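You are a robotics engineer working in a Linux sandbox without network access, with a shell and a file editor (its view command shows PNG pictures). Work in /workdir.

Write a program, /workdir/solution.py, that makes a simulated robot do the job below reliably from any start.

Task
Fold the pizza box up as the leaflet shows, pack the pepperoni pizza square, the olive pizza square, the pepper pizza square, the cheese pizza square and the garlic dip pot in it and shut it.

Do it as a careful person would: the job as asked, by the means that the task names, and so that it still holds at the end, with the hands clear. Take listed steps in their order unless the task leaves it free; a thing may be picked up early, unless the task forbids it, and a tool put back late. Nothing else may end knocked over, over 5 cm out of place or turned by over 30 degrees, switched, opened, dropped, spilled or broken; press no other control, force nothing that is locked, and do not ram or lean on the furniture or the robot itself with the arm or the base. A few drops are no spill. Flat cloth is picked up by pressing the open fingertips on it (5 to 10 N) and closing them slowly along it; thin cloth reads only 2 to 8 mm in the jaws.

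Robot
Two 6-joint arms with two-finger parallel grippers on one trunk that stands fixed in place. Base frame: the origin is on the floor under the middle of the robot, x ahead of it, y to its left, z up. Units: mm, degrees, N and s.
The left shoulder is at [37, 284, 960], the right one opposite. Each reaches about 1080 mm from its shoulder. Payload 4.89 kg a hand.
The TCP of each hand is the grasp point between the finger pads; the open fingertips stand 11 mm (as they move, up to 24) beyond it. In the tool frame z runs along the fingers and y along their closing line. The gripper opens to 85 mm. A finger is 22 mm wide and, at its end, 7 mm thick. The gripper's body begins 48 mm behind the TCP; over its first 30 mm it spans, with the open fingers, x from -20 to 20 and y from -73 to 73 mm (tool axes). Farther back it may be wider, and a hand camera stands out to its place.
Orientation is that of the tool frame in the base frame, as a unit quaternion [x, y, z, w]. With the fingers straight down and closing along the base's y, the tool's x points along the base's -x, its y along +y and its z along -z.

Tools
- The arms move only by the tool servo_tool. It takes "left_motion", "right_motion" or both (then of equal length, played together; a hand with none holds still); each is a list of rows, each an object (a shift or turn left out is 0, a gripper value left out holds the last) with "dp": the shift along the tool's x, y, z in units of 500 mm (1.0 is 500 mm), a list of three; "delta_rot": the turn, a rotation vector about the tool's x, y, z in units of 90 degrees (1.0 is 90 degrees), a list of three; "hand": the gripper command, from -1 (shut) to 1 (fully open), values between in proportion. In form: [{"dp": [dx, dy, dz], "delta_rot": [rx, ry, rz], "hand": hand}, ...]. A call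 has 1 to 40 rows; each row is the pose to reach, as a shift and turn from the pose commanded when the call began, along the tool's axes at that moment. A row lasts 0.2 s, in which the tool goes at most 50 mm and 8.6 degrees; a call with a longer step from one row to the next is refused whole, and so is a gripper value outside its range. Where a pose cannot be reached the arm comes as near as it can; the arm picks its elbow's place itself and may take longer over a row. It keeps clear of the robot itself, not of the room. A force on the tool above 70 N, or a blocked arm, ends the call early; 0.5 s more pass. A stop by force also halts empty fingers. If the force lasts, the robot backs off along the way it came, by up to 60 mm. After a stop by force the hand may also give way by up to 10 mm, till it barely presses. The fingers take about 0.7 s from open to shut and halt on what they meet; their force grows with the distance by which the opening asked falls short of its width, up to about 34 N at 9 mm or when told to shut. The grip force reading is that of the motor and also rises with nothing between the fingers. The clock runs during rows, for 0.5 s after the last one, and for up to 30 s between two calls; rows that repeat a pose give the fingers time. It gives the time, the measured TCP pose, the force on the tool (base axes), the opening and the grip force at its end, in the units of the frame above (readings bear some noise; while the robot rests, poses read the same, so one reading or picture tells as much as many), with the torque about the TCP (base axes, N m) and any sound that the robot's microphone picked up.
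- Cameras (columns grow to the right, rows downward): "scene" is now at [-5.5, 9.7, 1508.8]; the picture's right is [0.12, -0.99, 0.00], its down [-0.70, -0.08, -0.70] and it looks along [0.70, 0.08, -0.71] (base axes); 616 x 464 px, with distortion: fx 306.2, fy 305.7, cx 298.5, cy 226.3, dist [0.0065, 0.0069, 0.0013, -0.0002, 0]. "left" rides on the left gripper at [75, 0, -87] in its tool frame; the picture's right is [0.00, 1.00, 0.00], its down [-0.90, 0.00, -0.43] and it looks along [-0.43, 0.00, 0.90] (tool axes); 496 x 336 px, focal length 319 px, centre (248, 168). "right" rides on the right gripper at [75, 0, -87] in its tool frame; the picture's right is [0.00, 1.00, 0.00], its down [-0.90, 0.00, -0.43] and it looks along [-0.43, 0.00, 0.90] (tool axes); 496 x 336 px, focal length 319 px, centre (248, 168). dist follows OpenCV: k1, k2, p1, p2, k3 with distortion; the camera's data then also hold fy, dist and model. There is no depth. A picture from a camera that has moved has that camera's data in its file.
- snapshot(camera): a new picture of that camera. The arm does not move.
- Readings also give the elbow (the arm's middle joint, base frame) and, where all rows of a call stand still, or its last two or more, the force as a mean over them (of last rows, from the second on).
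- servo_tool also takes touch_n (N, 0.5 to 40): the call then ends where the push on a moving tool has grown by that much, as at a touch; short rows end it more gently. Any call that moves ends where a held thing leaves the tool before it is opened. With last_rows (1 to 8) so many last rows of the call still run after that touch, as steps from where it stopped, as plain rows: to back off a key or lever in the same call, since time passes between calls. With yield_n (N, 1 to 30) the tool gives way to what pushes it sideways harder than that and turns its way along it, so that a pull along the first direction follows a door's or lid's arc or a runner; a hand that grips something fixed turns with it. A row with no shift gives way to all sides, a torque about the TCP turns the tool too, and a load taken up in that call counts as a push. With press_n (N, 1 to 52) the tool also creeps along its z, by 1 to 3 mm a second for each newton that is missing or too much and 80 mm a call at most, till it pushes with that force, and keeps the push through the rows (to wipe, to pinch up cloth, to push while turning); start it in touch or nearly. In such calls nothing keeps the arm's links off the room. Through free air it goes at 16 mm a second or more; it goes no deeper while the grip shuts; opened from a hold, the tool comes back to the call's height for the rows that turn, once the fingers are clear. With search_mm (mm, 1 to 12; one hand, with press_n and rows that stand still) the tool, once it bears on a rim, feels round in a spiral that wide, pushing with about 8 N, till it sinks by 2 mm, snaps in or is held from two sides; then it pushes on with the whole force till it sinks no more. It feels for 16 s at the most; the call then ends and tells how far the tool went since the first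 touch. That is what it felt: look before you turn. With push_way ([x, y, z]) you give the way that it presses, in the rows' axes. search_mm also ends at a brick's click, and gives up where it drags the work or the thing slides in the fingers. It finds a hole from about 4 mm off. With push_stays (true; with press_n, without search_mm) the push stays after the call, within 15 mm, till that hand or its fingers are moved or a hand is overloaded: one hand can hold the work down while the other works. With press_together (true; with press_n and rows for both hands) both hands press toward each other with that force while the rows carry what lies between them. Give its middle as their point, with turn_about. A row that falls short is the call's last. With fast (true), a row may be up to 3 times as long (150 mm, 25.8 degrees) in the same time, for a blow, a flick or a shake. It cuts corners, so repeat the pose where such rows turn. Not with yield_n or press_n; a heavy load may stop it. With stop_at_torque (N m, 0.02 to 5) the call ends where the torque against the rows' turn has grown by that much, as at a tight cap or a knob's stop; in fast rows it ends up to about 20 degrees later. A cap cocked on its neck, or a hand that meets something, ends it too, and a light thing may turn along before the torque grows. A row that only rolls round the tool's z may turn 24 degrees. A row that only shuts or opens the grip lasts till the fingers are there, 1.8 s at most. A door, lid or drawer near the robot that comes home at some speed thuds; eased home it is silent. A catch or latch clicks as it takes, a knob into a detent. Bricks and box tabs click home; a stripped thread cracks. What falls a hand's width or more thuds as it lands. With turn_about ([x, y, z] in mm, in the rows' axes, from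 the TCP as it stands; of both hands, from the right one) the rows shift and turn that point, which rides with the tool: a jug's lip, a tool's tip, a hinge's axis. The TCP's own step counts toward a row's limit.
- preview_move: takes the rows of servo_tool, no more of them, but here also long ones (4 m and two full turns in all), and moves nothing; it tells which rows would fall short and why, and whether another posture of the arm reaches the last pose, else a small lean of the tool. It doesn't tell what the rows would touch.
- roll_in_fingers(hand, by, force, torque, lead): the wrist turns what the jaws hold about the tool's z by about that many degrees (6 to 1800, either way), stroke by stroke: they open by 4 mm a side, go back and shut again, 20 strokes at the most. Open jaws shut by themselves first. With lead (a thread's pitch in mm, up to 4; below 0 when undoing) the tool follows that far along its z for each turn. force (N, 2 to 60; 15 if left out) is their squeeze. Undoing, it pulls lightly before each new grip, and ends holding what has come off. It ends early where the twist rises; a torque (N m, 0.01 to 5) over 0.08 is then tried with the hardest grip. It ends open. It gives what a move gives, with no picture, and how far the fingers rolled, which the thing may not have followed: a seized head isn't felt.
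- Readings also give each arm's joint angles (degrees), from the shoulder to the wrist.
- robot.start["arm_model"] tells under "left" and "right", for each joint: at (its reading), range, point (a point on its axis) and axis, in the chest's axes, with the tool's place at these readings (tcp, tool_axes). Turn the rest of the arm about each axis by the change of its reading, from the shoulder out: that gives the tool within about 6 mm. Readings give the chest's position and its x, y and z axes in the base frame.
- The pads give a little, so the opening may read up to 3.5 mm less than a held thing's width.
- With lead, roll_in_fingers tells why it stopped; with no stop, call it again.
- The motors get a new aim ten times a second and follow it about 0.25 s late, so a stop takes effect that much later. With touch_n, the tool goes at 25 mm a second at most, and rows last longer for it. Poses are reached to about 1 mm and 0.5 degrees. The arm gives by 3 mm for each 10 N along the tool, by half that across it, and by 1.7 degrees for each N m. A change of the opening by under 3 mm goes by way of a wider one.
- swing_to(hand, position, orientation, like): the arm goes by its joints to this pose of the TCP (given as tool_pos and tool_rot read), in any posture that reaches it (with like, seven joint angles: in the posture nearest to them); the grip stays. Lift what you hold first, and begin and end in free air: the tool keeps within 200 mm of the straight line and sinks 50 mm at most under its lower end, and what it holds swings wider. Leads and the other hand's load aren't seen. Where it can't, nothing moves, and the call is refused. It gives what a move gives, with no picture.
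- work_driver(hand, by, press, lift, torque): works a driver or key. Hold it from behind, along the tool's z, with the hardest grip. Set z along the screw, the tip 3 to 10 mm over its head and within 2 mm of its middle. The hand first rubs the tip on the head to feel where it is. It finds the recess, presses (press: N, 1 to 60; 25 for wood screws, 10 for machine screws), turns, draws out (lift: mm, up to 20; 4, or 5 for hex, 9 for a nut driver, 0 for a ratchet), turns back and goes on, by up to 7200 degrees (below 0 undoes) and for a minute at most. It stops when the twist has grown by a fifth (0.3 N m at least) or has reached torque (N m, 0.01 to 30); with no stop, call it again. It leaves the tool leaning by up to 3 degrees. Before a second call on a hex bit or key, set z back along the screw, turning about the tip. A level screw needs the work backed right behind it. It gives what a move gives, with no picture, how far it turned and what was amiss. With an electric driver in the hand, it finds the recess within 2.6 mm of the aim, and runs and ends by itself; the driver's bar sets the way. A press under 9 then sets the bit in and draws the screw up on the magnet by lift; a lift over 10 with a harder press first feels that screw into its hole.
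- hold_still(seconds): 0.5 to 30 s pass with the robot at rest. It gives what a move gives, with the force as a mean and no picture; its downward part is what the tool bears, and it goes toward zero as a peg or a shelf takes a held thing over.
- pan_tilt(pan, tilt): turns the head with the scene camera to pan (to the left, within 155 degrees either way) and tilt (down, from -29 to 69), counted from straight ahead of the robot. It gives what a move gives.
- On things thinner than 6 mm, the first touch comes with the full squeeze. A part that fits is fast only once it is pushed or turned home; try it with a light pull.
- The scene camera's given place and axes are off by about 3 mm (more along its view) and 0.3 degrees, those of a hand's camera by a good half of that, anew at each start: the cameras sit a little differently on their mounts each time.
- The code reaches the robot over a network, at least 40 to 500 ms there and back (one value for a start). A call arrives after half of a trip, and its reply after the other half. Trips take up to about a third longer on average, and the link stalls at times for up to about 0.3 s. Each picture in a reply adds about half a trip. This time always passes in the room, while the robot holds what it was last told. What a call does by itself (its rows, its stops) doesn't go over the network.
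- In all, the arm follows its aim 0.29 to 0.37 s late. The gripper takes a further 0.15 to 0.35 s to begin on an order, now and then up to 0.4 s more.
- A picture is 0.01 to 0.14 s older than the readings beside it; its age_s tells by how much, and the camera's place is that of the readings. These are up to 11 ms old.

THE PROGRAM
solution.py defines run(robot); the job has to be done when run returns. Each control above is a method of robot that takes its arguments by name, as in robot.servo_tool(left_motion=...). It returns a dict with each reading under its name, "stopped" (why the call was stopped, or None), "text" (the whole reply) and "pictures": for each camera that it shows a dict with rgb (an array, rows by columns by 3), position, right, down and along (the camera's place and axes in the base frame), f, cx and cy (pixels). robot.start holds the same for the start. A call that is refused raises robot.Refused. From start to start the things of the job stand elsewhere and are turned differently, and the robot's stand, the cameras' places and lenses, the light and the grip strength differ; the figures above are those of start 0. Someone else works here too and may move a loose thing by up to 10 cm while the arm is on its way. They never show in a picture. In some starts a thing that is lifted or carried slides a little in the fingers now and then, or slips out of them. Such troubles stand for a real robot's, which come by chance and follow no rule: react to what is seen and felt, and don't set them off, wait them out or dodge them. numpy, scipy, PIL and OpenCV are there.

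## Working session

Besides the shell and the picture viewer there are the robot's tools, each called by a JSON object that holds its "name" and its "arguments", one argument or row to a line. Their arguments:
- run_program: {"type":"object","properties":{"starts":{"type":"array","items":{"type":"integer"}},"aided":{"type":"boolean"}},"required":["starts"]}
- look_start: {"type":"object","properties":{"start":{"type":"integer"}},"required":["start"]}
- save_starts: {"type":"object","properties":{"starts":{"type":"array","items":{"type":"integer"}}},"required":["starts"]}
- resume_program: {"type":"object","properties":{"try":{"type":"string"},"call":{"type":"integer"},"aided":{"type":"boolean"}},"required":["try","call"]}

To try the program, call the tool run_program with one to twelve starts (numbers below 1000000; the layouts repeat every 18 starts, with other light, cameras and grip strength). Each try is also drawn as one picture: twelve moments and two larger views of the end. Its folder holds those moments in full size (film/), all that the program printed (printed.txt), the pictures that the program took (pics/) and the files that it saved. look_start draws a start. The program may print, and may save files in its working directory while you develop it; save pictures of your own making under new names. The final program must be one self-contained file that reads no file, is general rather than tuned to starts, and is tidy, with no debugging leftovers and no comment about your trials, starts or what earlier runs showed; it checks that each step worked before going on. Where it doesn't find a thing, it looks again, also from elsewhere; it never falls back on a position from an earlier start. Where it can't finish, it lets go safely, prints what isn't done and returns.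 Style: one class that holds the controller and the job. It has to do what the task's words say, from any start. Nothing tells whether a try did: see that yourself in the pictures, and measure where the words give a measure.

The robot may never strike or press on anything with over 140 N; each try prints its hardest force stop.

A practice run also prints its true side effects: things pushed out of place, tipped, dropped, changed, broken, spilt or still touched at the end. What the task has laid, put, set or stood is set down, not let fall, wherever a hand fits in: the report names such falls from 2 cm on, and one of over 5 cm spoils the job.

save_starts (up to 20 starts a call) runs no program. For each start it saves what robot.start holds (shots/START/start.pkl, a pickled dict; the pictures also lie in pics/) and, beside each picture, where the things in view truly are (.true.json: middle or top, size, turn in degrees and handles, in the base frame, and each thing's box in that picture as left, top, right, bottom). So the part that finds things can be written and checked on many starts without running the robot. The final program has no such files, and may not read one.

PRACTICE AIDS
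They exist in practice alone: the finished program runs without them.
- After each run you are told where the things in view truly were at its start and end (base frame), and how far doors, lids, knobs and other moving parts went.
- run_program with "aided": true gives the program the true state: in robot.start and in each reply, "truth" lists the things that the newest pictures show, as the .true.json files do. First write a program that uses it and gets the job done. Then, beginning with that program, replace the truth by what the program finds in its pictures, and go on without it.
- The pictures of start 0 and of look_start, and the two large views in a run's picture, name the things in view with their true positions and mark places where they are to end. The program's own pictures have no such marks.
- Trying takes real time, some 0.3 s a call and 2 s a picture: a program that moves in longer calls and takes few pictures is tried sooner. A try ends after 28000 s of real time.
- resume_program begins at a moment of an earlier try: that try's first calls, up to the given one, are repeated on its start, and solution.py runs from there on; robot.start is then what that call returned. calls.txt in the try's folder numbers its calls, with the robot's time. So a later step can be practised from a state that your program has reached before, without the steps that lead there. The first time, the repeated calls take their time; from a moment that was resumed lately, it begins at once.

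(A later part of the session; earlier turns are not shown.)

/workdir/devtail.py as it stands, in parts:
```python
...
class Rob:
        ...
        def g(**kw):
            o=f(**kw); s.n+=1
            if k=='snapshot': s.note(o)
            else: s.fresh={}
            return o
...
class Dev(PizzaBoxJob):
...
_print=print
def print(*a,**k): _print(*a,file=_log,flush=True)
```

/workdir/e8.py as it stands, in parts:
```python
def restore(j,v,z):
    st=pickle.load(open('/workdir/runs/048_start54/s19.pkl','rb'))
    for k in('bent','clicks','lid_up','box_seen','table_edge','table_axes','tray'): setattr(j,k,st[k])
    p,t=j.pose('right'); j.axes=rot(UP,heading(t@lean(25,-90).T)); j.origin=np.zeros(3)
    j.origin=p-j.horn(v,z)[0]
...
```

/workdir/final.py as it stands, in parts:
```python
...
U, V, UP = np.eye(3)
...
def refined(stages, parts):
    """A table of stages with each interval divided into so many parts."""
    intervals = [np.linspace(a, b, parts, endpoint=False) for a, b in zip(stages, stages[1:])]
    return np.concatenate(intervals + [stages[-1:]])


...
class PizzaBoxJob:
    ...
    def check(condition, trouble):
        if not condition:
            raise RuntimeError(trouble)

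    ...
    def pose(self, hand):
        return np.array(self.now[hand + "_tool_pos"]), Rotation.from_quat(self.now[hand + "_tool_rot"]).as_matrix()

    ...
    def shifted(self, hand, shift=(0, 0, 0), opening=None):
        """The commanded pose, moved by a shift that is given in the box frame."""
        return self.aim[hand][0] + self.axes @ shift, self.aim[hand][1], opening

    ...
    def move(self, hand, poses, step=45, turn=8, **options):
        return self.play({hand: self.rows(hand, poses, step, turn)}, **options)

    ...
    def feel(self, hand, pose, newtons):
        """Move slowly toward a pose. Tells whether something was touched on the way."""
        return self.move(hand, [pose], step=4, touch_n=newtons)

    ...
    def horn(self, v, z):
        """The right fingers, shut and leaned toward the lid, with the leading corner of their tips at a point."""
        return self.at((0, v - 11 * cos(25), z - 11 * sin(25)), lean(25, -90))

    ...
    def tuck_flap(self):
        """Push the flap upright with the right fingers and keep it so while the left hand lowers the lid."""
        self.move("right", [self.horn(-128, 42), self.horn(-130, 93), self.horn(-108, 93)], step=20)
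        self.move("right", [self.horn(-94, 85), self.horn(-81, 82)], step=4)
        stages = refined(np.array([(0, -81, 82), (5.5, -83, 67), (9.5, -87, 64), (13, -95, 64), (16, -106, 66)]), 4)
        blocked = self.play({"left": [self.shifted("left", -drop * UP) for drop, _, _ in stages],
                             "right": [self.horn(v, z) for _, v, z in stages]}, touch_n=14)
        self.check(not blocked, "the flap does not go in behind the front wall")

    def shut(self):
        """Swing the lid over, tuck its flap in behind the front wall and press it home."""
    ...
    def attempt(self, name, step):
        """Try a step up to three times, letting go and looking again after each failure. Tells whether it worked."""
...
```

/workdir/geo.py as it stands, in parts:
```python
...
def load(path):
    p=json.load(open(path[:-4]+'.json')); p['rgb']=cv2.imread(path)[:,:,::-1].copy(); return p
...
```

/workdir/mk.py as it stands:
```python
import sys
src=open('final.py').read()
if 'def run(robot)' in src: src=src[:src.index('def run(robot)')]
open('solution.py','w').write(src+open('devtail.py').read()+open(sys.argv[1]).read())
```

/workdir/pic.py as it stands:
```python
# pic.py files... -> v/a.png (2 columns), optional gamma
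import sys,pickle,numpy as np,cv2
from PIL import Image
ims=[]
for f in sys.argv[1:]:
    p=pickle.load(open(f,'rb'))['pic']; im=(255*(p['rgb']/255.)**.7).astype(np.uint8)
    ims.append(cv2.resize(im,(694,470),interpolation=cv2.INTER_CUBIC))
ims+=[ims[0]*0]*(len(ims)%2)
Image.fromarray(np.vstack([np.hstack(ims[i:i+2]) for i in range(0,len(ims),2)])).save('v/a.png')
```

View /workdir/v/a.png

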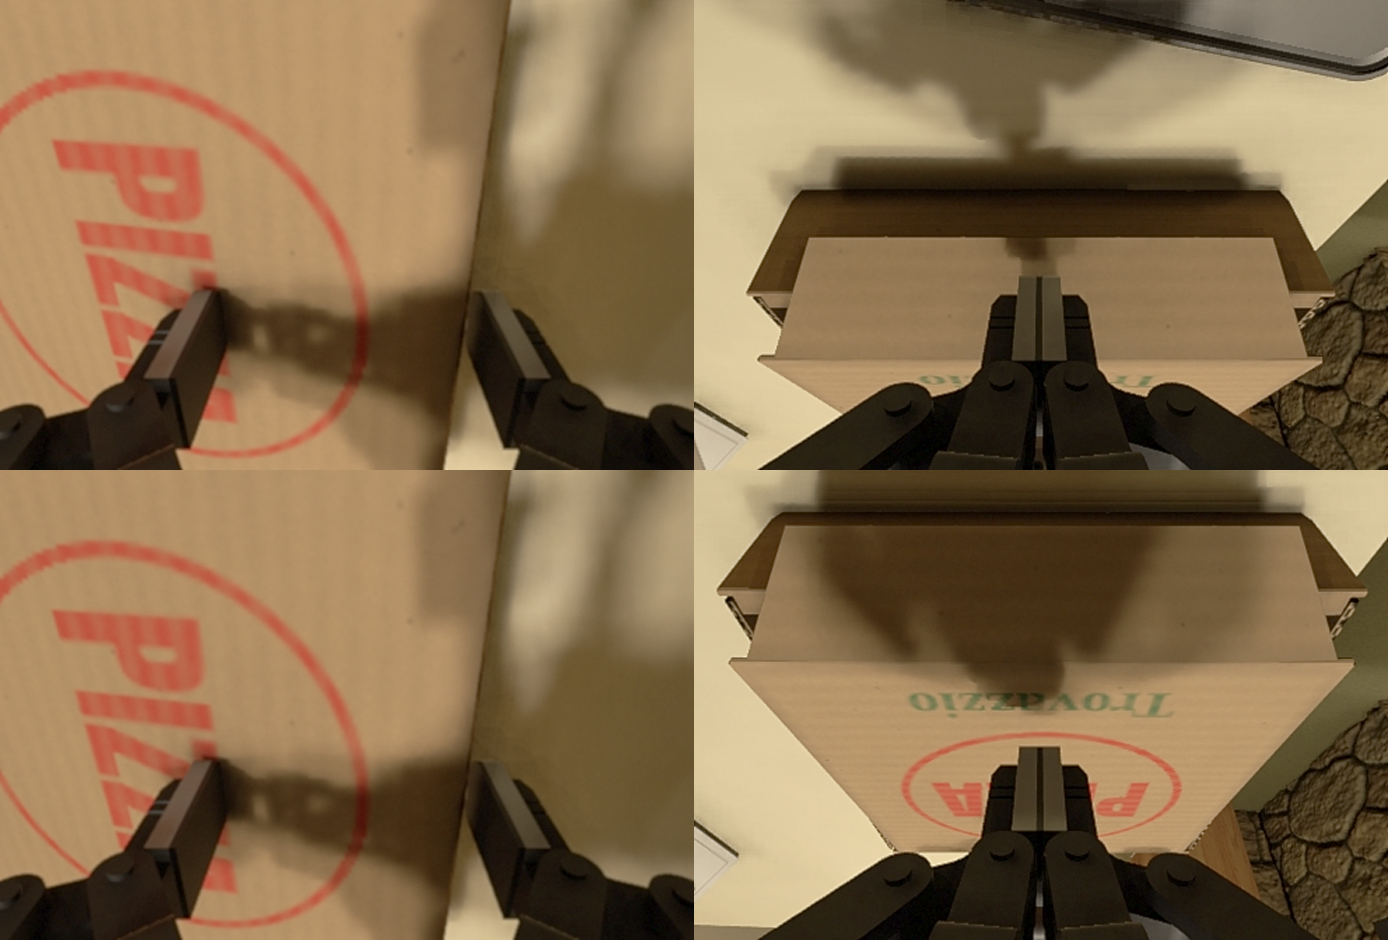

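{"name": "resume_program", "arguments": {
  "try": "049_start108",
  "call": 317,
  "aided": true
}}

```text
start 108: the program ran to its end; ended at 710 s after 48 calls; force stops 0; side effects: pizza box back is still touched; pizza box lid is still touched; picture: runs/051_start108/film.png
truly, at the start (base frame, mm): pizza box middle [799.0, 186.0, 741.0], turned 12.0 degrees; pepperoni pizza square middle [854.0, -198.0, 754.0], turned 90.0 degrees; pizza box inside top [798.0, 187.0, 743.0], turned 12.0 degrees; olive pizza square middle [859.0, -110.0, 754.0], turned 85.0 degrees; pepper pizza square middle [754.0, -193.0, 754.0], turned 83.0 degrees; cheese pizza square middle [759.0, -105.0, 754.0], turned 89.0 degrees; garlic dip pot middle [660.0, -144.0, 754.0], turned 87.0 degrees; pizza box left side middle [680.0, 161.0, 741.0], turned to 0.0 degrees (shut 90.0, open 0.0); pizza box left back ear middle [656.0, 284.0, 741.0], turned to 0.0 degrees (shut 90.0, open 0.0); pizza box left front ear middle [706.0, 37.0, 741.0], turned to -0.0 degrees (shut 90.0, open 0.0); pizza box left lid wing middle [640.0, 408.0, 741.0], turned to 0.0 degrees (shut 90.0, open 0.0); pizza box back wall middle [774.0, 309.0, 741.0], turned to -0.0 degrees (shut 90.0, open 0.0); baking tray middle [760.0, -149.0, 744.0], turned 87.0 degrees; pizza box front wall middle [824.0, 62.0, 741.0], turned to -0.0 degrees (shut 90.0, open 0.0); pizza box lid middle [749.0, 427.0, 741.0], turned to 0.0 degrees (shut 90.0, open 0.0); pizza box wall top middle [829.0, 36.0, 741.0], turned to 0.0 degrees (shut 90.0, open 0.0)
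truly, at the end (base frame, mm): pizza box middle [703.0, 120.0, 741.0], turned 8.0 degrees; pizza box wall top middle [717.0, 22.0, 790.0], turned to 86.0 degrees (shut 90.0, open 0.0); pizza box back wall middle [689.0, 221.0, 766.0], turned to 87.6 degrees (shut 90.0, open 0.0); pizza box inner wall middle [716.0, 26.0, 766.0], turned to 93.2 degrees (shut 90.0, open 0.0); pizza box front wall middle [717.0, 19.0, 766.0], turned to 89.4 degrees (shut 90.0, open 0.0); pizza box lid middle [702.0, 127.0, 786.0], turned to 94.4 degrees (shut 90.0, open 0.0); pizza box right lid wing middle [791.0, 137.0, 767.0], turned to 96.7 degrees (shut 90.0, open 0.0); pizza box right side middle [799.0, 133.0, 766.0], turned to 89.6 degrees (shut 90.0, open 0.0); pizza box left side middle [607.0, 106.0, 766.0], turned to 89.6 degrees (shut 90.0, open 0.0); baking tray middle [760.0, -149.0, 744.0], turned 87.0 degrees; leaflet middle [1074.0, 195.0, 873.0], turned -83.0 degrees
truly, parts that move: pizza box left side turns from 90 (shut) to 0 (open) degrees: 0 at the start, 0 to 144.4 on the way, 89.6 at the end; pizza box left back ear turns from 90 (shut) to 0 (open) degrees: 0 at the start, -22.6 to 163.5 on the way, 89.3 at the end; pizza box left front ear turns from 90 (shut) to 0 (open) degrees: -0 at the start, -22.6 to 162.9 on the way, 89.6 at the end; pizza box left lid wing turns from 90 (shut) to 0 (open) degrees: 0 at the start, -0.5 to 172 on the way, 97.2 at the end; pizza box back wall turns from 90 (shut) to 0 (open) degrees: -0 at the start, -0 to 90.5 on the way, 87.6 at the end; pizza box front wall turns from 90 (shut) to 0 (open) degrees: -0 at the start, -0.2 to 92.9 on the way, 89.4 at the end; pizza box lid turns from 90 (shut) to 0 (open) degrees: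 0 at the start, -0.1 to 94.4 on the way, 94.4 at the end; pizza box wall top turns from 90 (shut) to 0 (open) degrees: 0 at the start, 0 to 86.5 on the way, 86 at the end
```

```bash
cd /workdir; grep -v "^#" runs/051_start108/log.txt | sed 's/FW=89 //; s/IW=9. //; s/LBE=.. //; s/LFE=.. //; s/RBE=.. //; s/RFE=.. //; s/[LR]S=.. //g; s/WT=.. //' | cut -c1-220; grep "^#" runs/051_start108/log.txt | cut -c1-150 | head -8; cd runs/051_start108; ls p*right.pkl | tr '\n' ' '; cd ../..; python3 pic.py runs/051_start108/p00{3,8}_right.pkl runs/051_start108/p0{12,16,20,24}_right.pkl
```

```text
swung 3 err[ 1.1  0.6 -0.9  0.1] BW=90 LLW=98 L=71 LF=61 RLW=97 L [-0.8 70.9 61.8] [-0.6  0.7  0.9] R [   0.  -114.    34.3] [-1.  -2.6 -0.1]
pushed 8 err[ 2.1  0.5 -0.9  0.1] BW=86 LLW=98 L=76 LF=104 RLW=97 L [-0.8 71.2 62.2] [0.2 1.1 0.7] R [ -0.  -91.5  78.4] [ 1.3 -3.2  0.4]
stage 2 12 err[ 1.8 -1.5 -0.9  0.1] BW=88 LLW=97 L=76 LF=106 RLW=97 L [ 0.1 71.3 60. ] [-0.6  1.5  1.1] R [ -0.  -91.6  71.1] [ 1.  -2.2 -0.4]
stage 4 16 err[ 1.8 -1.5 -0.9  0.1] BW=89 LLW=97 L=78 LF=107 RLW=97 L [-0.  70.8 56.4] [-0.4  3.   2.6] R [ -0.2 -93.2  63.7] [-0.  -3.1  0. ]
stage 6 20 err[ 1.8 -1.5 -0.9  0.1] BW=89 LLW=97 L=78 LF=103 RLW=97 L [ 0.3 70.3 55.5] [-0.3  3.3  4.3] R [ -0.2 -95.4  61.7] [-0.3 -2.8 -0.4]
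stage 8 24 err[ 1.8 -1.5 -0.9  0.1] BW=89 LLW=97 L=79 LF=99 RLW=97 L [ 0.3 70.3 54.3] [-0.5  1.6  3.9] R [ -0.2 -96.9  59.7] [-0.4 -2.1  0.1]
stage 10 28 err[ 1.8 -1.5 -0.9  0.1] BW=88 LLW=97 L=82 LF=93 RLW=97 L [ 0.4 71.  52. ] [-0.5  1.3  4.2] R [  -0.4 -100.6   61. ] [-0.5 -0.3  0.2]
stage 12 32 err[ 1.8 -1.5 -0.9  0.1] BW=88 LLW=97 L=83 LF=92 L [-0.2 70.9 50.3] [1.4 2.2 3.7] R [  -0.9 -104.3   59.9] [-0.7  0.1  0.4]
stage 14 36 err[ 1.8 -1.5 -0.9  0.1] BW=88 LLW=97 L=86 LF=91 L [ 0.1 71.  47.9] [-0.5  1.8  3. ] R [  -0.5 -109.4   61.1] [0.7 0.2 0.7]
stage 16 40 err[ 1.8 -1.5 -0.9  0.1] BW=87 LLW=97 L=88 LF=90 L [ 0.2 71.4 46. ] [0.3 1.5 3.5] R [  -0.3 -115.8   62.3] [0.1 1.  1.1]
over 44 err[ 1.8 -1.5 -0.9  0.1] BW=87 LLW=97 L=88 LF=90 RLW=97 L [ 0.2 71.4 45.6] [ 0.8 -1.4  1.9] R [ -0.  -69.6  97.2] [0.4 0.5 0.8]
pressed 48 err[ 1.8 -1.5 -0.9  0.1] BW=88 LLW=97 L=94 LF=85 RLW=97 L [ 0.2 71.2 45.1] [ 0.5  0.2 -0.1] R [ -0.2 -69.1  50. ] [0.7 1.2 1.6]
#4 679s run:1387 r tip[  -0.  -118.7   88.2] e[-0.1 -0.7 -0.1] F[-0.3 -0.5 -0.6] w0 g21 j-83 
#5 682s run:1388 r tip[ -0.  -91.5  78.4] e[-0.1 -0.6  1. ] F[ 1.3 -3.2  0.4] w0 g16 j-81 
#9 685s run:1392 l tip[ 0.1 71.3 60. ] e[ 0.9  0.1 -0.1] F[-0.6  1.5  1.1] w76 g1 j10 
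#9 685s run:1392 r tip[ -0.  -91.6  71.1] e[-0.1  0.4  1.3] F[ 1.  -2.2 -0.4] w0 g16 j-81 
#13 688s run:1392 l tip[-0.  70.8 56.4] e[ 0.8 -0.   0.3] F[-0.4  3.   2.6] w72 g1 j10 
#13 688s run:1392 r tip[ -0.2 -93.2  63.7] e[-0.2 -0.3  1.4] F[-0.  -3.1  0. ] w0 g16 j-81 
#17 690s run:1392 l tip[ 0.3 70.3 55.5] e[ 1.  -0.6  1.3] F[-0.3  3.3  4.3] w73 g2 j10 
#17 690s run:1392 r tip[ -0.2 -95.4  61.7] e[-0.2 -0.4  0.9] F[-0.3 -2.8 -0.4] w0 g16 j-81 
p003_right.pkl p008_right.pkl p012_right.pkl p016_right.pkl p020_right.pkl p024_right.pkl p028_right.pkl p032_right.pkl p036_right.pkl p040_right.pkl p044_right.pkl p048_right.pkl 
```

View /workdir/v/a.png

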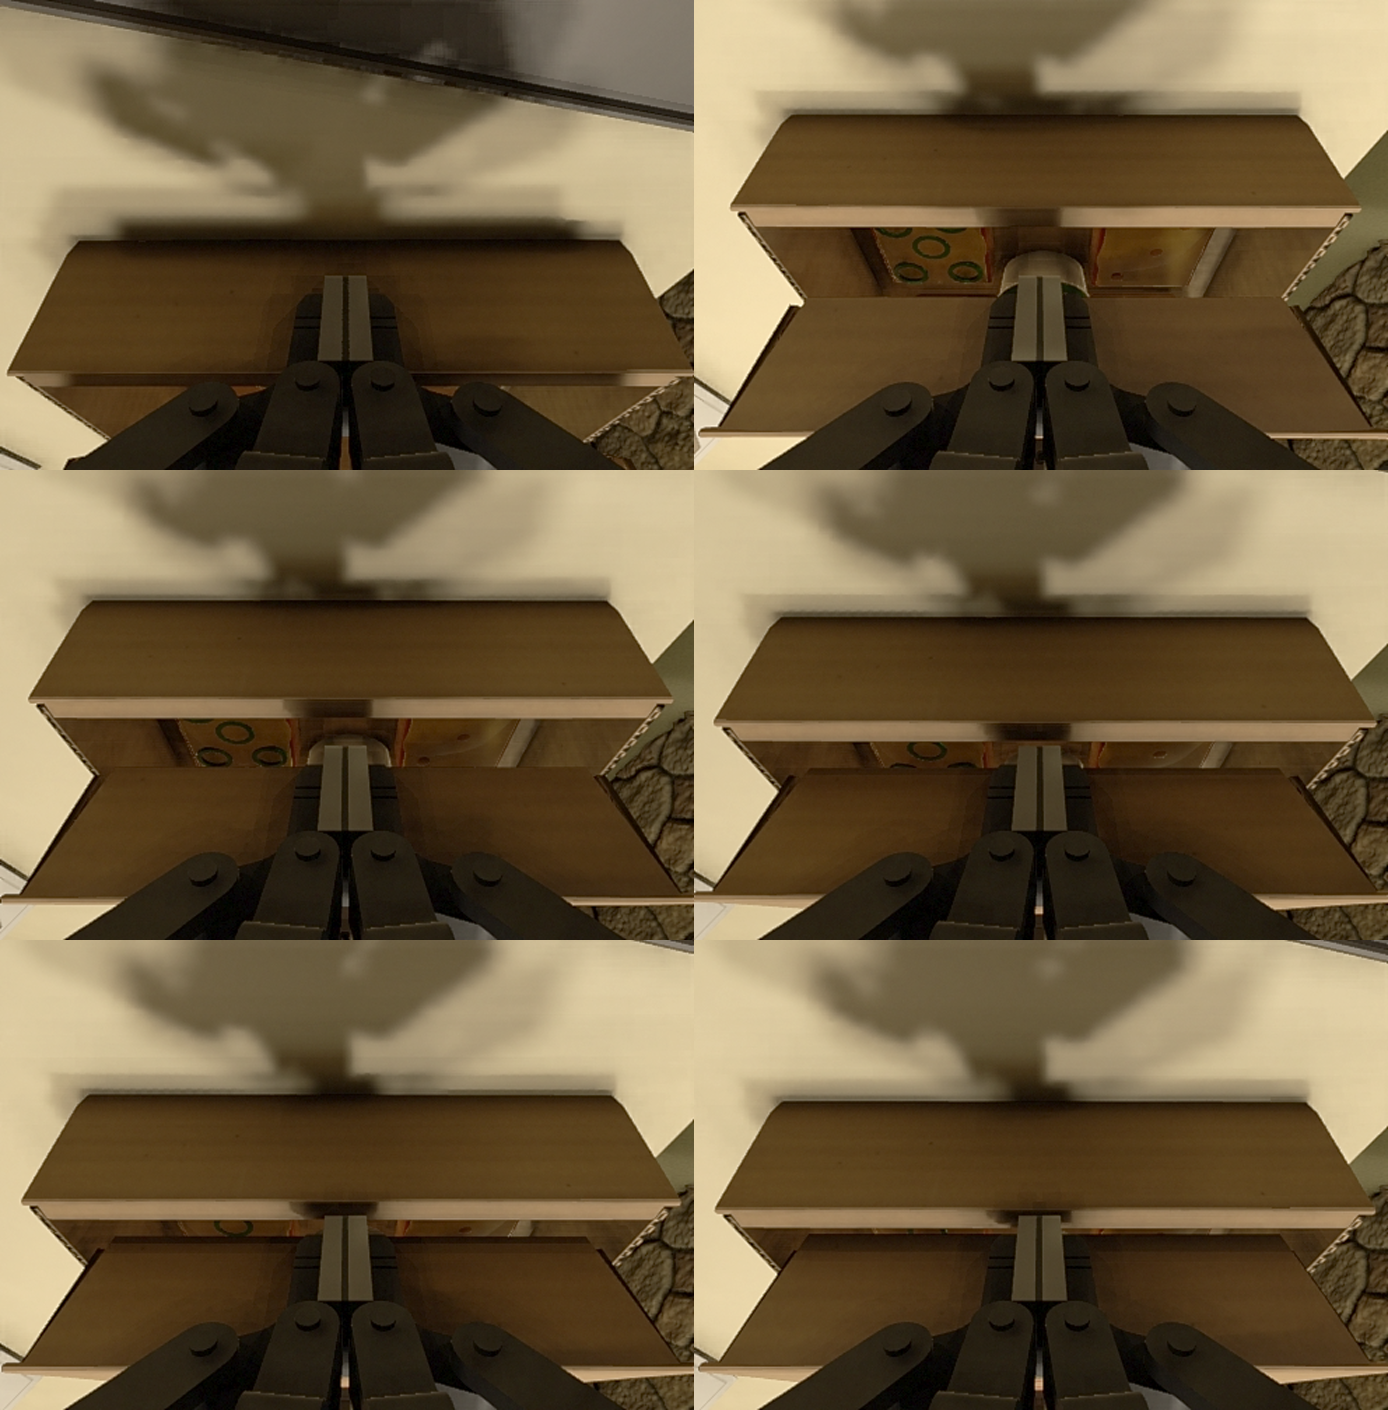

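```bash
cd /workdir; grep -h "swing_lid:1173" runs/048_*/log.txt | cut -c1-120 | awk '{print $5,$6,$7,$8,$9,$10,$11,$12}' | tr '\n' ';'; cat > ed8.py <<'EOF'
s=open('final_v5.py').read()
def rep(a,b):
    global s
    assert s.count(a)==1,(s.count(a),a)
    s=s.replace(a,b)
rep('''        self.move("right", [self.horn(-94, 85), self.horn(-81, 82)], step=4)
        stages = refined(np.array([(0, -81, 82), (5.5, -83, 67), (9.5, -87, 64), (13, -95, 64), (16, -106, 66)]), 4)
''','''        self.move("right", [self.horn(-94, 85), self.horn(-80, 82)], step=4)
        stages = refined(np.array([(0, -80, 82), (3, -80, 74), (6, -81, 67), (10, -83, 64), (12.5, -85, 64),
                                   (14.5, -88, 64), (16.5, -95, 64), (17, -108, 66)]), 4)
''')
rep('''        self.check(not blocked, "the flap does not go in behind the front wall")
''','''        self.check(not blocked, "the flap does not go in behind the front wall")
        self.check(not self.feel("right", self.horn(-108, 32), 2), "the flap lies outside the front wall")
''')
open('final.py','w').write(s)
EOF
python3 ed8.py; cat > e9.py <<'EOF'
exec(open('/workdir/e8.py').read().split('def run')[0])
DV,DZ=-3,2
def run(robot):
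    j=Dev(Rob(robot)); j.TRIES=1; j.WATCH=('tuck_flap','shut'); j.WATCHCAM=('scene','right')
    try:
        restore(j,-104,39); j.origin=j.origin+j.axes@(0,DV,0.9)
        j.move('left',[j.shifted('left',DZ*UP)]*2,touch_n=40); j.aim['left']=j.pose('left')
        j.arrange=j.swing_lid=lambda:0
        j.attempt('shut the box',j.shut)
    except Exception: print(traceback.format_exc()); _print(traceback.format_exc()[-300:])
EOF
python3 mk.py e9.py
cat > lg.sh <<'EOF'
sed 's/FW=89 //; s/IW=9. //; s/LBE=.. //; s/LFE=.. //; s/RBE=.. //; s/RFE=.. //; s/[LR]S=.. //g; s/WT=.. //; s/ g[0-9]* j-*[0-9]*//' $1/log.txt | cut -c1-170
EOF
```

```text
tip[ 0.9 70.9 59.4] e[ 0.9 -0. 1.;tip[-0.3 71.3 58.7] e[-0.4 0.4 0.4] F[-0.4 2.1;tip[-1.5 73.3 60.9] e[-1.6 2.4 2.4] F[-0.1 -0.7;tip[ 0.1 70.1 57.5] e[ 0. -0.7 -0.9];tip[-0.9 69.6 59.3] e[-0.9 -1.3 0.9] F[-1.3 -0.1;tip[-0.5 71.9 59.2] e[-0.4 1. 0.7] F[0.5 0.7;tip[-1.2 70.7 58. ] e[-1.2 -0.3 -0.4] F[-0.8;tip[-0.2 71.9 58.5] e[-0.2 1. 0.1] F[0.5 1.2;tip[ 0.4 72.3 58.7] e[0.3 1.4 0.3] F[1.5;tip[ 4.5 72.9 58.1] e[ 4.5 1.9 -0.5];tip[ 0. 71.9 59.1] e[0.1 0.9 0.7] F[-0.7;tip[ 0.4 71.9 59. ] e[0.4 0.9 0.6];tip[ 0.3 71. 59.1] e[0.3 0.1 0.7] F[-0.7;
```

{"name": "resume_program", "arguments": {
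  "try": "049_start108",
  "call": 317,
  "aided": true
}}

```text
start 108: the program ran to its end; ended at 716 s after 29 calls; force stops 0; side effects: none; picture: runs/052_start108/film.png
truly, at the start (base frame, mm): pizza box middle [799.0, 186.0, 741.0], turned 12.0 degrees; pepperoni pizza square middle [854.0, -198.0, 754.0], turned 90.0 degrees; pizza box inside top [798.0, 187.0, 743.0], turned 12.0 degrees; olive pizza square middle [859.0, -110.0, 754.0], turned 85.0 degrees; pepper pizza square middle [754.0, -193.0, 754.0], turned 83.0 degrees; cheese pizza square middle [759.0, -105.0, 754.0], turned 89.0 degrees; garlic dip pot middle [660.0, -144.0, 754.0], turned 87.0 degrees; pizza box left side middle [680.0, 161.0, 741.0], turned to 0.0 degrees (shut 90.0, open 0.0); pizza box left back ear middle [656.0, 284.0, 741.0], turned to 0.0 degrees (shut 90.0, open 0.0); pizza box left front ear middle [706.0, 37.0, 741.0], turned to -0.0 degrees (shut 90.0, open 0.0); pizza box left lid wing middle [640.0, 408.0, 741.0], turned to 0.0 degrees (shut 90.0, open 0.0); pizza box back wall middle [774.0, 309.0, 741.0], turned to -0.0 degrees (shut 90.0, open 0.0); baking tray middle [760.0, -149.0, 744.0], turned 87.0 degrees; pizza box front wall middle [824.0, 62.0, 741.0], turned to -0.0 degrees (shut 90.0, open 0.0); pizza box lid middle [749.0, 427.0, 741.0], turned to 0.0 degrees (shut 90.0, open 0.0); pizza box wall top middle [829.0, 36.0, 741.0], turned to 0.0 degrees (shut 90.0, open 0.0)
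truly, at the end (base frame, mm): pizza box wall top middle [718.0, 21.0, 790.0], turned to 86.4 degrees (shut 90.0, open 0.0); pizza box inner wall middle [717.0, 24.0, 766.0], turned to 93.7 degrees (shut 90.0, open 0.0); pizza box front wall middle [718.0, 17.0, 766.0], turned to 89.5 degrees (shut 90.0, open 0.0); pizza box lid middle [703.0, 125.0, 786.0], turned to 94.4 degrees (shut 90.0, open 0.0); pizza box back wall middle [689.0, 220.0, 766.0], turned to 87.5 degrees (shut 90.0, open 0.0); pizza box right lid wing middle [792.0, 135.0, 767.0], turned to 96.6 degrees (shut 90.0, open 0.0); pizza box left lid wing middle [614.0, 110.0, 767.0], turned to 97.1 degrees (shut 90.0, open 0.0); pizza box right side middle [799.0, 132.0, 766.0], turned to 89.6 degrees (shut 90.0, open 0.0); pizza box left side middle [608.0, 104.0, 766.0], turned to 89.6 degrees (shut 90.0, open 0.0); baking tray middle [760.0, -149.0, 744.0], turned 87.0 degrees; leaflet middle [1074.0, 195.0, 873.0], turned -83.0 degrees
truly, parts that move: pizza box left side turns from 90 (shut) to 0 (open) degrees: 0 at the start, 0 to 89.6 on the way, 89.6 at the end; pizza box left back ear turns from 90 (shut) to 0 (open) degrees: 0 at the start, 0 to 0 on the way, 0 at the end; pizza box left front ear turns from 90 (shut) to 0 (open) degrees: -0 at the start, -0 to -0 on the way, -0 at the end; pizza box left lid wing turns from 90 (shut) to 0 (open) degrees: 0 at the start, 0 to 97.6 on the way, 97.1 at the end; pizza box back wall turns from 90 (shut) to 0 (open) degrees: -0 at the start, -0 to 90.5 on the way, 87.5 at the end; pizza box front wall turns from 90 (shut) to 0 (open) degrees: -0 at the start, -0 to 89.5 on the way, 89.5 at the end; pizza box lid turns from 90 (shut) to 0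 (open) degrees: 0 at the start, 0 to 94.4 on the way, 94.4 at the end; pizza box wall top turns from 90 (shut) to 0 (open) degrees: 0 at the start, 0 to 86.5 on the way, 86.4 at the end
```

```bash
cd /workdir; sh lg.sh runs/052_start108
```

```text
#1 677s run:1382 l tip[-0.6 74.  62.3] e[ 0.2  0.2 -0.6] F[0.4 0.7 1.4] w73 
STEP 19 shut the box call 1
#2 680s tuck_flap:1209 r tip[   0.1 -117.7   88.1] e[ 0.1  0.3 -0.2] F[0.7 0.1 0.5] w0 
      -> err[ 1.1 -2.4 -0.   0.1] BW=90 LLW=98 L=70 LF=61 WT=86
#5 683s tuck_flap:1210 r tip[  0.3 -91.2  78.5] e[ 0.3 -1.2  1.1] F[ 1.6 -2.3 -0.9] w0 
      -> err[ 2.1 -2.5 -0.   0.1] BW=88 LLW=98 L=72 LF=102 RLW=97 WT=86
#8 690s tuck_flap:1213 l tip[-0.3 73.9 46.9] e[ 0.3 -0.1  1.8] F[0.  1.6 1.9] w72 
#8 690s tuck_flap:1213 r tip[  -0.  -118.4   62. ] e[-0.  -0.5  0.6] F[-0.5  0.4 -0.4] w0 
      -> err[ 1.1 -2.4 -0.   0.1] BW=87 LLW=97 L=86 LF=90 RLW=97 WT=86
#11 693s tuck_flap:1216 r tip[   0.  -117.9   27.2] e[ 0.   0.  -0.2] F[ 0.3 -0.5  0.2] w0 
      -> err[ 1.1 -2.4 -0.   0.1] BW=87 LLW=97 L=86 LF=90 RLW=97 WT=86
#14 696s shut:1223 r tip[ -0.3 -70.4  97. ] e[-0.3 -0.5  1.7] F[-0.   0.6 -0.2] w0 
      -> err[ 1.1 -2.4 -0.   0.1] BW=87 LLW=97 L=86 LF=90 RLW=97 WT=86
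#17 701s shut:1224 r tip[  0.2 -70.   49.2] e[ 0.2 -0.   5.8] F[-0.3 -0.2  2. ] w0 TOUCH
      -> err[ 1.1 -2.4 -0.   0.1] BW=88 FW=90 LLW=97 L=94 LF=84 RLW=97 WT=86
#20 704s shut:1226 l tip[ -0.2  73.6 150.7] e[ 0.4 -1.6  2.3] F[ 0.4 -0.1 -0.1] w82 
      -> err[ 1.1 -2.4 -0.   0.1] BW=88 FW=90 LLW=97 L=94 WT=86
#23 706s rise:306 r tip[ -0.1 -70.1 108. ] e[-0.4 -0.3 -1.5] F[ 0.  -0.7  0.4] w0 
#25 714s shut:1229 r tip[ -0.3 -69.5  49.2] e[-0.3  0.5  5.8] F[ 0.6 -0.1  1.3] w0 TOUCH
      ->  BW=88 FW=90 L=94 RLW=97 WT=86
#28 716s rise:306 r tip[ -0.  -71.7 110.5] e[ 0.4 -2.3  0.8] F[-0.2 -0.7 -0.6] w0 
   AFTER 19  BW=88 FW=90 L=94 RLW=97 WT=86
```

```bash
cd /workdir; sed -i 's/^DV,DZ=.*/DV,DZ=3,-4.5/' e9.py; python3 mk.py e9.py
```

```text
(no output)
```

{"name": "resume_program", "arguments": {
  "try": "049_start108",
  "call": 317,
  "aided": true
}}

```text
start 108: the program ran to its end; ended at 719 s after 32 calls; force stops 0; side effects: none; picture: runs/053_start108/film.png
truly, at the start (base frame, mm): pizza box middle [799.0, 186.0, 741.0], turned 12.0 degrees; pepperoni pizza square middle [854.0, -198.0, 754.0], turned 90.0 degrees; pizza box inside top [798.0, 187.0, 743.0], turned 12.0 degrees; olive pizza square middle [859.0, -110.0, 754.0], turned 85.0 degrees; pepper pizza square middle [754.0, -193.0, 754.0], turned 83.0 degrees; cheese pizza square middle [759.0, -105.0, 754.0], turned 89.0 degrees; garlic dip pot middle [660.0, -144.0, 754.0], turned 87.0 degrees; pizza box left side middle [680.0, 161.0, 741.0], turned to 0.0 degrees (shut 90.0, open 0.0); pizza box left back ear middle [656.0, 284.0, 741.0], turned to 0.0 degrees (shut 90.0, open 0.0); pizza box left front ear middle [706.0, 37.0, 741.0], turned to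 -0.0 degrees (shut 90.0, open 0.0); pizza box left lid wing middle [640.0, 408.0, 741.0], turned to 0.0 degrees (shut 90.0, open 0.0); pizza box back wall middle [774.0, 309.0, 741.0], turned to -0.0 degrees (shut 90.0, open 0.0); baking tray middle [760.0, -149.0, 744.0], turned 87.0 degrees; pizza box front wall middle [824.0, 62.0, 741.0], turned to -0.0 degrees (shut 90.0, open 0.0); pizza box lid middle [749.0, 427.0, 741.0], turned to 0.0 degrees (shut 90.0, open 0.0); pizza box wall top middle [829.0, 36.0, 741.0], turned to 0.0 degrees (shut 90.0, open 0.0)
truly, at the end (base frame, mm): pizza box wall top middle [717.0, 21.0, 790.0], turned to 86.0 degrees (shut 90.0, open 0.0); pizza box inner wall middle [716.0, 25.0, 766.0], turned to 93.1 degrees (shut 90.0, open 0.0); pizza box front wall middle [717.0, 18.0, 766.0], turned to 89.4 degrees (shut 90.0, open 0.0); pizza box lid middle [702.0, 124.0, 786.0], turned to 92.0 degrees (shut 90.0, open 0.0); pizza box back wall middle [689.0, 220.0, 766.0], turned to 89.9 degrees (shut 90.0, open 0.0); pizza box right lid wing middle [791.0, 134.0, 767.0], turned to 96.8 degrees (shut 90.0, open 0.0); pizza box left lid wing middle [614.0, 109.0, 767.0], turned to 97.4 degrees (shut 90.0, open 0.0); pizza box right side middle [799.0, 133.0, 766.0], turned to 89.4 degrees (shut 90.0, open 0.0); pizza box left side middle [607.0, 105.0, 766.0], turned to 89.4 degrees (shut 90.0, open 0.0); baking tray middle [760.0, -149.0, 744.0], turned 87.0 degrees; leaflet middle [1074.0, 195.0, 873.0], turned -83.0 degrees
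truly, parts that move: pizza box left side turns from 90 (shut) to 0 (open) degrees: 0 at the start, 0 to 89.4 on the way, 89.4 at the end; pizza box left back ear turns from 90 (shut) to 0 (open) degrees: 0 at the start, 0 to 0 on the way, 0 at the end; pizza box left front ear turns from 90 (shut) to 0 (open) degrees: -0 at the start, -0 to -0 on the way, -0 at the end; pizza box left lid wing turns from 90 (shut) to 0 (open) degrees: 0 at the start, 0 to 97.6 on the way, 97.4 at the end; pizza box back wall turns from 90 (shut) to 0 (open) degrees: -0 at the start, -0 to 90.5 on the way, 89.9 at the end; pizza box front wall turns from 90 (shut) to 0 (open) degrees: -0 at the start, -0 to 89.4 on the way, 89.4 at the end; pizza box lid turns from 90 (shut) to 0 (open) degrees: 0 at the start, 0 to 92 on the way, 92 at the end; pizza box wall top turns from 90 (shut) to 0 (open) degrees: 0 at the start, 0 to 86.2 on the way, 86 at the end
```

```bash
cd /workdir; sh lg.sh runs/053_start108
```

```text
#1 677s run:1382 l tip[-0.4 67.7 56.5] e[ 0.4 -0.2  0.1] F[ 0.6 -0.6  2.3] w73 
STEP 19 shut the box call 1
#2 680s tuck_flap:1209 r tip[  -0.3 -117.5   88.8] e[-0.3  0.4  0.4] F[0.5 0.6 0.7] w0 
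      -> err[ 1.1  3.6 -0.   0.1] BW=90 LLW=98 L=75 LF=61 WT=86
#5 683s tuck_flap:1210 r tip[  0.4 -92.4  78.4] e[ 0.4 -2.3  1.1] F[ 0.2 -7.7  0.8] w0 
      -> err[ 1.7  0.5 -0.   0.1] BW=86 LLW=98 L=80 LF=112 RLW=97 WT=86
#8 686s tuck_flap:1213 l tip[-0.4 71.5 55.5] e[ 0.   3.6 16.3] F[-0.5  2.6 -1.1] w72 stopped in row 5 (left hand): the held thing left the tool; the commanded pose is now
#8 686s tuck_flap:1213 r tip[  0.5 -94.   75.7] e[ 0.4 24.1 14.4] F[-0.1 -5.1  0.4] w0 stopped in row 5 (left hand): the held thing left the tool; the commanded pose is n
      -> err[ 1.6 -7.5 -0.   0.1] BW=87 LLW=97 L=81 LF=78 RLW=97 WT=86
#11 693s tuck_flap:1213 l tip[-0.8 65.6 39.9] e[-0.5 -2.   0.4] F[0.5 1.2 2.3] w73 
#11 693s tuck_flap:1213 r tip[   0.5 -116.9   60.9] e[ 0.4  1.  -0.5] F[ 0.1 -0.5  0. ] w0 
      ->  BW=90 LLW=97 L=88 LF=92 WT=86
#14 696s tuck_flap:1216 r tip[  -0.1 -116.2   26.7] e[-0.2  1.7 -0.7] F[ 0.2 -0.3 -0.4] w0 
      -> err[ 2.   2.5 -0.   0.1] BW=90 LLW=97 L=89 LF=92 WT=86
#17 699s shut:1223 r tip[  0.2 -69.3  95.6] e[0.2 0.6 0.2] F[ 0.4  0.1 -0.2] w0 
      -> err[ 2.   2.5 -0.   0.1] BW=90 LLW=97 L=89 LF=91 RLW=97 WT=86
#20 703s shut:1224 r tip[ -0.5 -69.1  49.4] e[-0.6  0.9  6. ] F[0.3 0.9 1.1] w0 TOUCH
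      -> err[ 2.   2.5 -0.   0.1] BW=90 LLW=97 L=92 LF=89 RLW=97 WT=86
#23 707s shut:1226 l tip[ -1.4  68.1 143.2] e[-1.  -0.7  0.4] F[ 0.  -0.4  0.5] w83 
      -> err[ 2.   2.5 -0.   0.1] BW=90 LLW=97 L=92 RLW=97 WT=86
#26 709s rise:306 r tip[ -0.1 -70.9 110. ] e[ 0.4 -1.7  0.2] F[ 0.2 -0.7  0. ] w0 
#28 717s shut:1229 r tip[ -0.7 -68.4  49.5] e[-0.5  1.5  6.1] F[ 0.  -1.1  1.2] w0 TOUCH
      -> err[ 2.   2.5 -0.   0.1] BW=90 LLW=97 L=92 RLW=97 WT=86
#31 719s rise:306 r tip[ -0.2 -67.5 110.1] e[0.5 0.6 0.5] F[0.  0.2 0.5] w0 
   AFTER 19 err[ 2.   2.5 -0.   0.1] BW=90 LLW=97 L=92 RLW=97 WT=86
```

```bash
cd /workdir; python3 pic.py runs/053_start108/p007_right.pkl runs/053_start108/p010_right.pkl runs/053_start108/p013_right.pkl runs/053_start108/p016_right.pkl; python3 - <<'EOF'
import pickle
for n in ('004','007','010','013'):
    t=pickle.load(open(f'/workdir/runs/053_start108/p{n}_right.pkl','rb'))['truth']
    print(n,{k[10:]:(v['centre'],v.get('now'),v.get('yaw')) for k,v in t.items() if k in('pizza box','pizza box wall top','pizza box back wall','pizza box lid','pizza box lid flap')})
EOF
```

```text
004 {'': ([704.0, 118.0, 741.0], None, 8.0), 'lid flap': ([718.0, 20.0, 824.0], 60.6, None), 'back wall': ([689.0, 219.0, 766.0], 90.5, None), 'wall top': ([718.0, 21.0, 790.0], 86.1, None), 'lid': ([702.0, 126.0, 814.0], 74.9, None)}
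007 {'': ([703.0, 121.0, 741.0], None, 8.0), 'lid flap': ([715.0, 42.0, 816.0], 112.0, None), 'wall top': ([717.0, 24.0, 790.0], 86.1, None), 'back wall': ([689.0, 223.0, 766.0], 86.3, None), 'lid': ([702.0, 132.0, 812.0], 80.0, None)}
010 {'': ([702.0, 129.0, 741.0], None, 8.0), 'lid flap': ([715.0, 37.0, 813.0], 78.2, None), 'wall top': ([716.0, 31.0, 790.0], 86.1, None), 'back wall': ([687.0, 231.0, 766.0], 86.6, None), 'lid': ([701.0, 139.0, 810.0], 80.9, None)}
013 {'back wall': ([689.0, 220.0, 766.0], 90.3, None), 'wall top': ([717.0, 22.0, 790.0], 86.1, None), 'lid flap': ([716.0, 29.0, 774.0], 91.5, None), 'lid': ([702.0, 124.0, 791.0], 88.5, None)}
```

View /workdir/v/a.png

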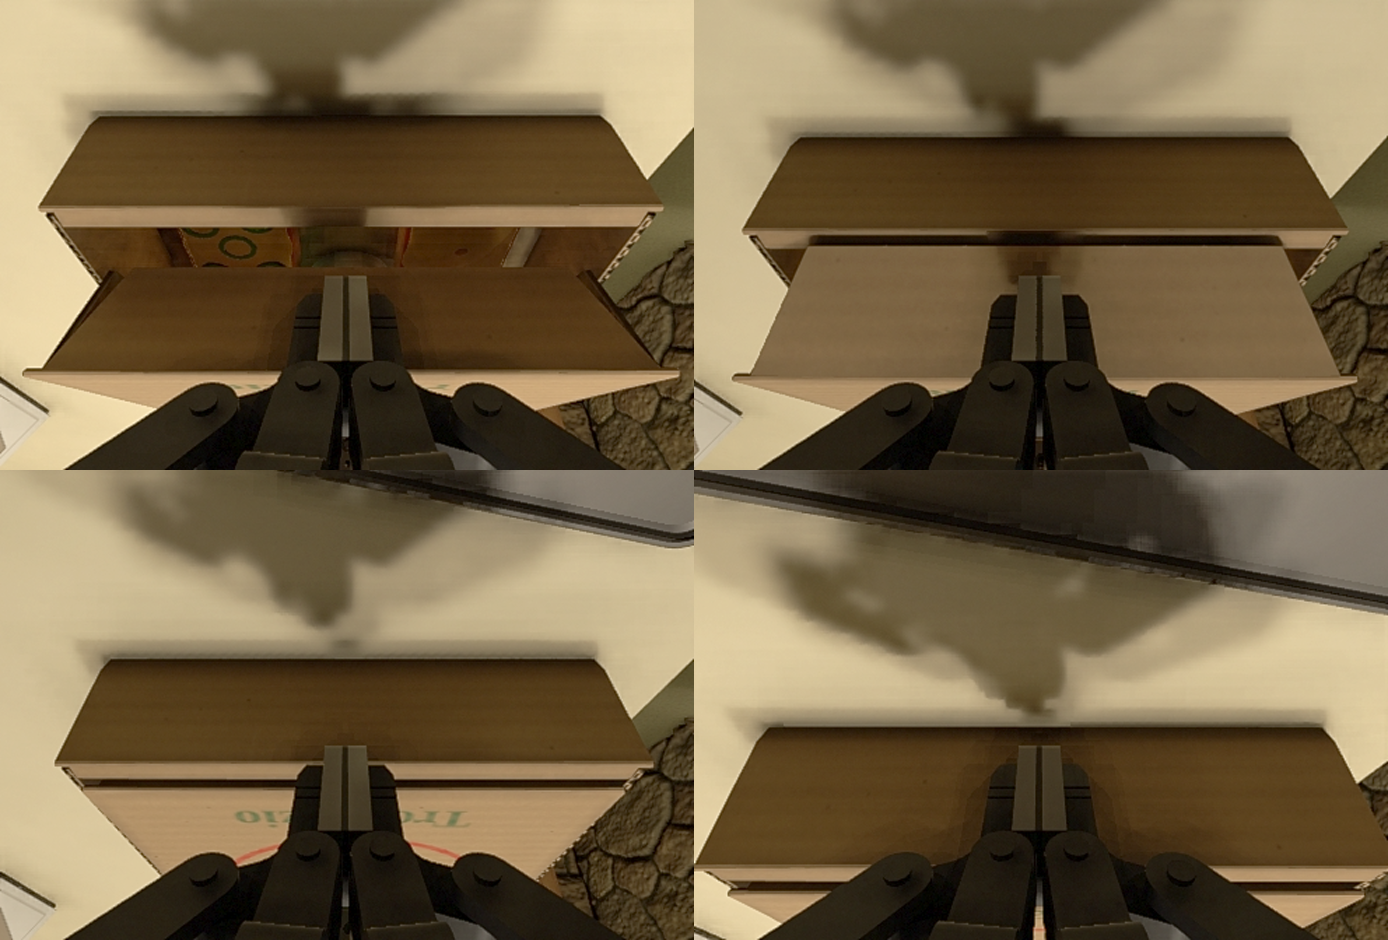

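```bash
cd /workdir; python3 - <<'EOF'
s=open('ed8.py').read()
i=s.index("''','''        self.move(\"right\", [self.horn(-94, 85), self.horn(-80, 82)]"); j=s.index("''')",i+7)
s=s[:i]+"""''','''        self.move("right", [self.horn(-94, 85), self.horn(-81, 82)], step=4)
        stages = refined(np.array([(0, -81, 82), (5.5, -83, 67), (9.5, -83, 64), (12.5, -85, 64), (14.5, -88, 64),
                                   (16.5, -95, 64), (17, -108, 66)]), 4)
"""+s[j:]
open('ed8.py','w').write(s)
EOF
python3 ed8.py; grep -n "def tuck_flap" -A12 final.py; python3 mk.py e9.py
```

```text
1207:    def tuck_flap(self):
1208-        """Push the flap upright with the right fingers and keep it so while the left hand lowers the lid."""
1209-        self.move("right", [self.horn(-128, 42), self.horn(-130, 93), self.horn(-108, 93)], step=20)
1210-        self.move("right", [self.horn(-94, 85), self.horn(-81, 82)], step=4)
1211-        stages = refined(np.array([(0, -81, 82), (5.5, -83, 67), (9.5, -83, 64), (12.5, -85, 64), (14.5, -88, 64),
1212-                                   (16.5, -95, 64), (17, -108, 66)]), 4)
1213-        blocked = self.play({"left": [self.shifted("left", -drop * UP) for drop, _, _ in stages],
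1214-                             "right": [self.horn(v, z) for _, v, z in stages]}, touch_n=14)
1215-        self.check(not blocked, "the flap does not go in behind the front wall")
1216-        self.check(not self.feel("right", self.horn(-108, 32), 2), "the flap lies outside the front wall")
1217-
1218-    def shut(self):
1219-        """Swing the lid over, tuck its flap in behind the front wall and press it home."""
```

{"name": "resume_program", "arguments": {
  "try": "049_start108",
  "call": 317,
  "aided": true
}}

```text
start 108: the program ran to its end; ended at 696 s after 19 calls; force stops 0; side effects: pizza box roll is still touched; picture: runs/054_start108/film.png
truly, at the start (base frame, mm): pizza box middle [799.0, 186.0, 741.0], turned 12.0 degrees; pepperoni pizza square middle [854.0, -198.0, 754.0], turned 90.0 degrees; pizza box inside top [798.0, 187.0, 743.0], turned 12.0 degrees; olive pizza square middle [859.0, -110.0, 754.0], turned 85.0 degrees; pepper pizza square middle [754.0, -193.0, 754.0], turned 83.0 degrees; cheese pizza square middle [759.0, -105.0, 754.0], turned 89.0 degrees; garlic dip pot middle [660.0, -144.0, 754.0], turned 87.0 degrees; pizza box left side middle [680.0, 161.0, 741.0], turned to 0.0 degrees (shut 90.0, open 0.0); pizza box left back ear middle [656.0, 284.0, 741.0], turned to 0.0 degrees (shut 90.0, open 0.0); pizza box left front ear middle [706.0, 37.0, 741.0], turned to -0.0 degrees (shut 90.0, open 0.0); pizza box left lid wing middle [640.0, 408.0, 741.0], turned to 0.0 degrees (shut 90.0, open 0.0); pizza box back wall middle [774.0, 309.0, 741.0], turned to -0.0 degrees (shut 90.0, open 0.0); baking tray middle [760.0, -149.0, 744.0], turned 87.0 degrees; pizza box front wall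 middle [824.0, 62.0, 741.0], turned to -0.0 degrees (shut 90.0, open 0.0); pizza box lid middle [749.0, 427.0, 741.0], turned to 0.0 degrees (shut 90.0, open 0.0); pizza box wall top middle [829.0, 36.0, 741.0], turned to 0.0 degrees (shut 90.0, open 0.0)
truly, at the end (base frame, mm): pizza box middle [704.0, 115.0, 741.0], turned 8.0 degrees; pizza box wall top middle [717.0, 18.0, 790.0], turned to 86.0 degrees (shut 90.0, open 0.0); pizza box back wall middle [690.0, 216.0, 766.0], turned to 90.1 degrees (shut 90.0, open 0.0); pizza box front wall middle [718.0, 15.0, 766.0], turned to 89.4 degrees (shut 90.0, open 0.0); pizza box lid flap middle [716.0, 25.0, 770.0], turned to 90.3 degrees (shut 90.0, open 0.0); pizza box inner wall middle [717.0, 22.0, 766.0], turned to 93.1 degrees (shut 90.0, open 0.0); pizza box lid middle [703.0, 120.0, 790.0], turned to 89.8 degrees (shut 90.0, open 0.0); pizza box left lid wing middle [615.0, 105.0, 771.0], turned to 97.4 degrees (shut 90.0, open 0.0); pizza box right side middle [800.0, 129.0, 766.0], turned to 89.1 degrees (shut 90.0, open 0.0); pizza box left side middle [608.0, 102.0, 766.0], turned to 89.1 degrees (shut 90.0, open 0.0); baking tray middle [760.0, -149.0, 744.0], turned 87.0 degrees; leaflet middle [1074.0, 195.0, 873.0], turned -83.0 degrees
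truly, parts that move: pizza box left side turns from 90 (shut) to 0 (open) degrees: 0 at the start, 0 to 89.1 on the way, 89.1 at the end; pizza box left back ear turns from 90 (shut) to 0 (open) degrees: 0 at the start, 0 to 0 on the way, 0 at the end; pizza box left front ear turns from 90 (shut) to 0 (open) degrees: -0 at the start, -0 to -0 on the way, -0 at the end; pizza box left lid wing turns from 90 (shut) to 0 (open) degrees: 0 at the start, 0 to 97.6 on the way, 97.4 at the end; pizza box back wall turns from 90 (shut) to 0 (open) degrees: -0 at the start, -0 to 90.5 on the way, 90.1 at the end; pizza box front wall turns from 90 (shut) to 0 (open) degrees: -0 at the start, -0 to 89.4 on the way, 89.4 at the end; pizza box lid turns from 90 (shut) to 0 (open) degrees: 0 at the start, 0 to 89.8 on the way, 89.8 at the end; pizza box wall top turns from 90 (shut) to 0 (open) degrees: 0 at the start, 0 to 86.2 on the way, 86 at the end
694s #16 the flap lies outside the front wall
Could not shut the box the flap lies outside the front wall
```

```bash
cd /workdir; sh lg.sh runs/054_start108 | head -18
```

```text
#1 677s run:1382 l tip[-0.4 67.7 56.5] e[ 0.4 -0.2  0.1] F[ 0.6 -0.6  2.3] w73 
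STEP 19 shut the box call 1
#2 680s tuck_flap:1209 r tip[  -0.3 -117.5   88.8] e[-0.3  0.4  0.4] F[0.5 0.6 0.7] w0 
      -> err[ 1.1  3.6 -0.   0.1] BW=90 LLW=98 L=75 LF=61 WT=86
#5 683s tuck_flap:1210 r tip[  0.6 -93.2  77.9] e[ 0.5 -2.1  0.6] F[-0.5 -7.2  0.9] w0 
      -> err[ 1.7  0.5 -0.   0.1] BW=86 LLW=98 L=80 LF=109 RLW=97 WT=86
#8 686s tuck_flap:1213 l tip[-0.6 71.5 54.1] e[-0.2  3.7 15. ] F[-1.4  3.2 -1.3] w72 stopped in row 5 (left hand): the held thing left the tool; the commanded pose is now
#8 686s tuck_flap:1213 r tip[  0.4 -95.6  71.4] e[ 0.3 22.5 10.1] F[-0.2 -3.7  2. ] w0 stopped in row 5 (left hand): the held thing left the tool; the commanded pose is n
      -> err[ 2.  -4.6 -0.   0.1] BW=88 LLW=97 L=80 LF=90 RLW=97 WT=86
#11 692s tuck_flap:1213 l tip[-0.5 65.7 40.3] e[-0.2 -1.9  1. ] F[-0.  -0.2 -0.3] w72 
#11 692s tuck_flap:1213 r tip[  -0.1 -117.2   61. ] e[ 0.1  0.7 -0.4] F[ 0.1 -0.1 -0.6] w0 
      -> err[ 1.5  6.6 -0.   0.1] BW=90 LLW=97 L=90 LF=91 WT=86
#14 694s tuck_flap:1216 r tip[  -0.7 -117.    46. ] e[-0.5  0.9 18.6] F[-0.1  0.1  1.6] w0 TOUCH
      -> err[ 1.5  6.6 -0.   0.1] BW=90 LLW=97 L=90 LF=90 WT=86
   FAILED the flap lies outside the front wall call 16
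Could not shut the box the flap lies outside the front wall
   AFTER 19 err[ 1.5  6.6 -0.   0.1] BW=90 LLW=97 L=90 LF=90 WT=86
```

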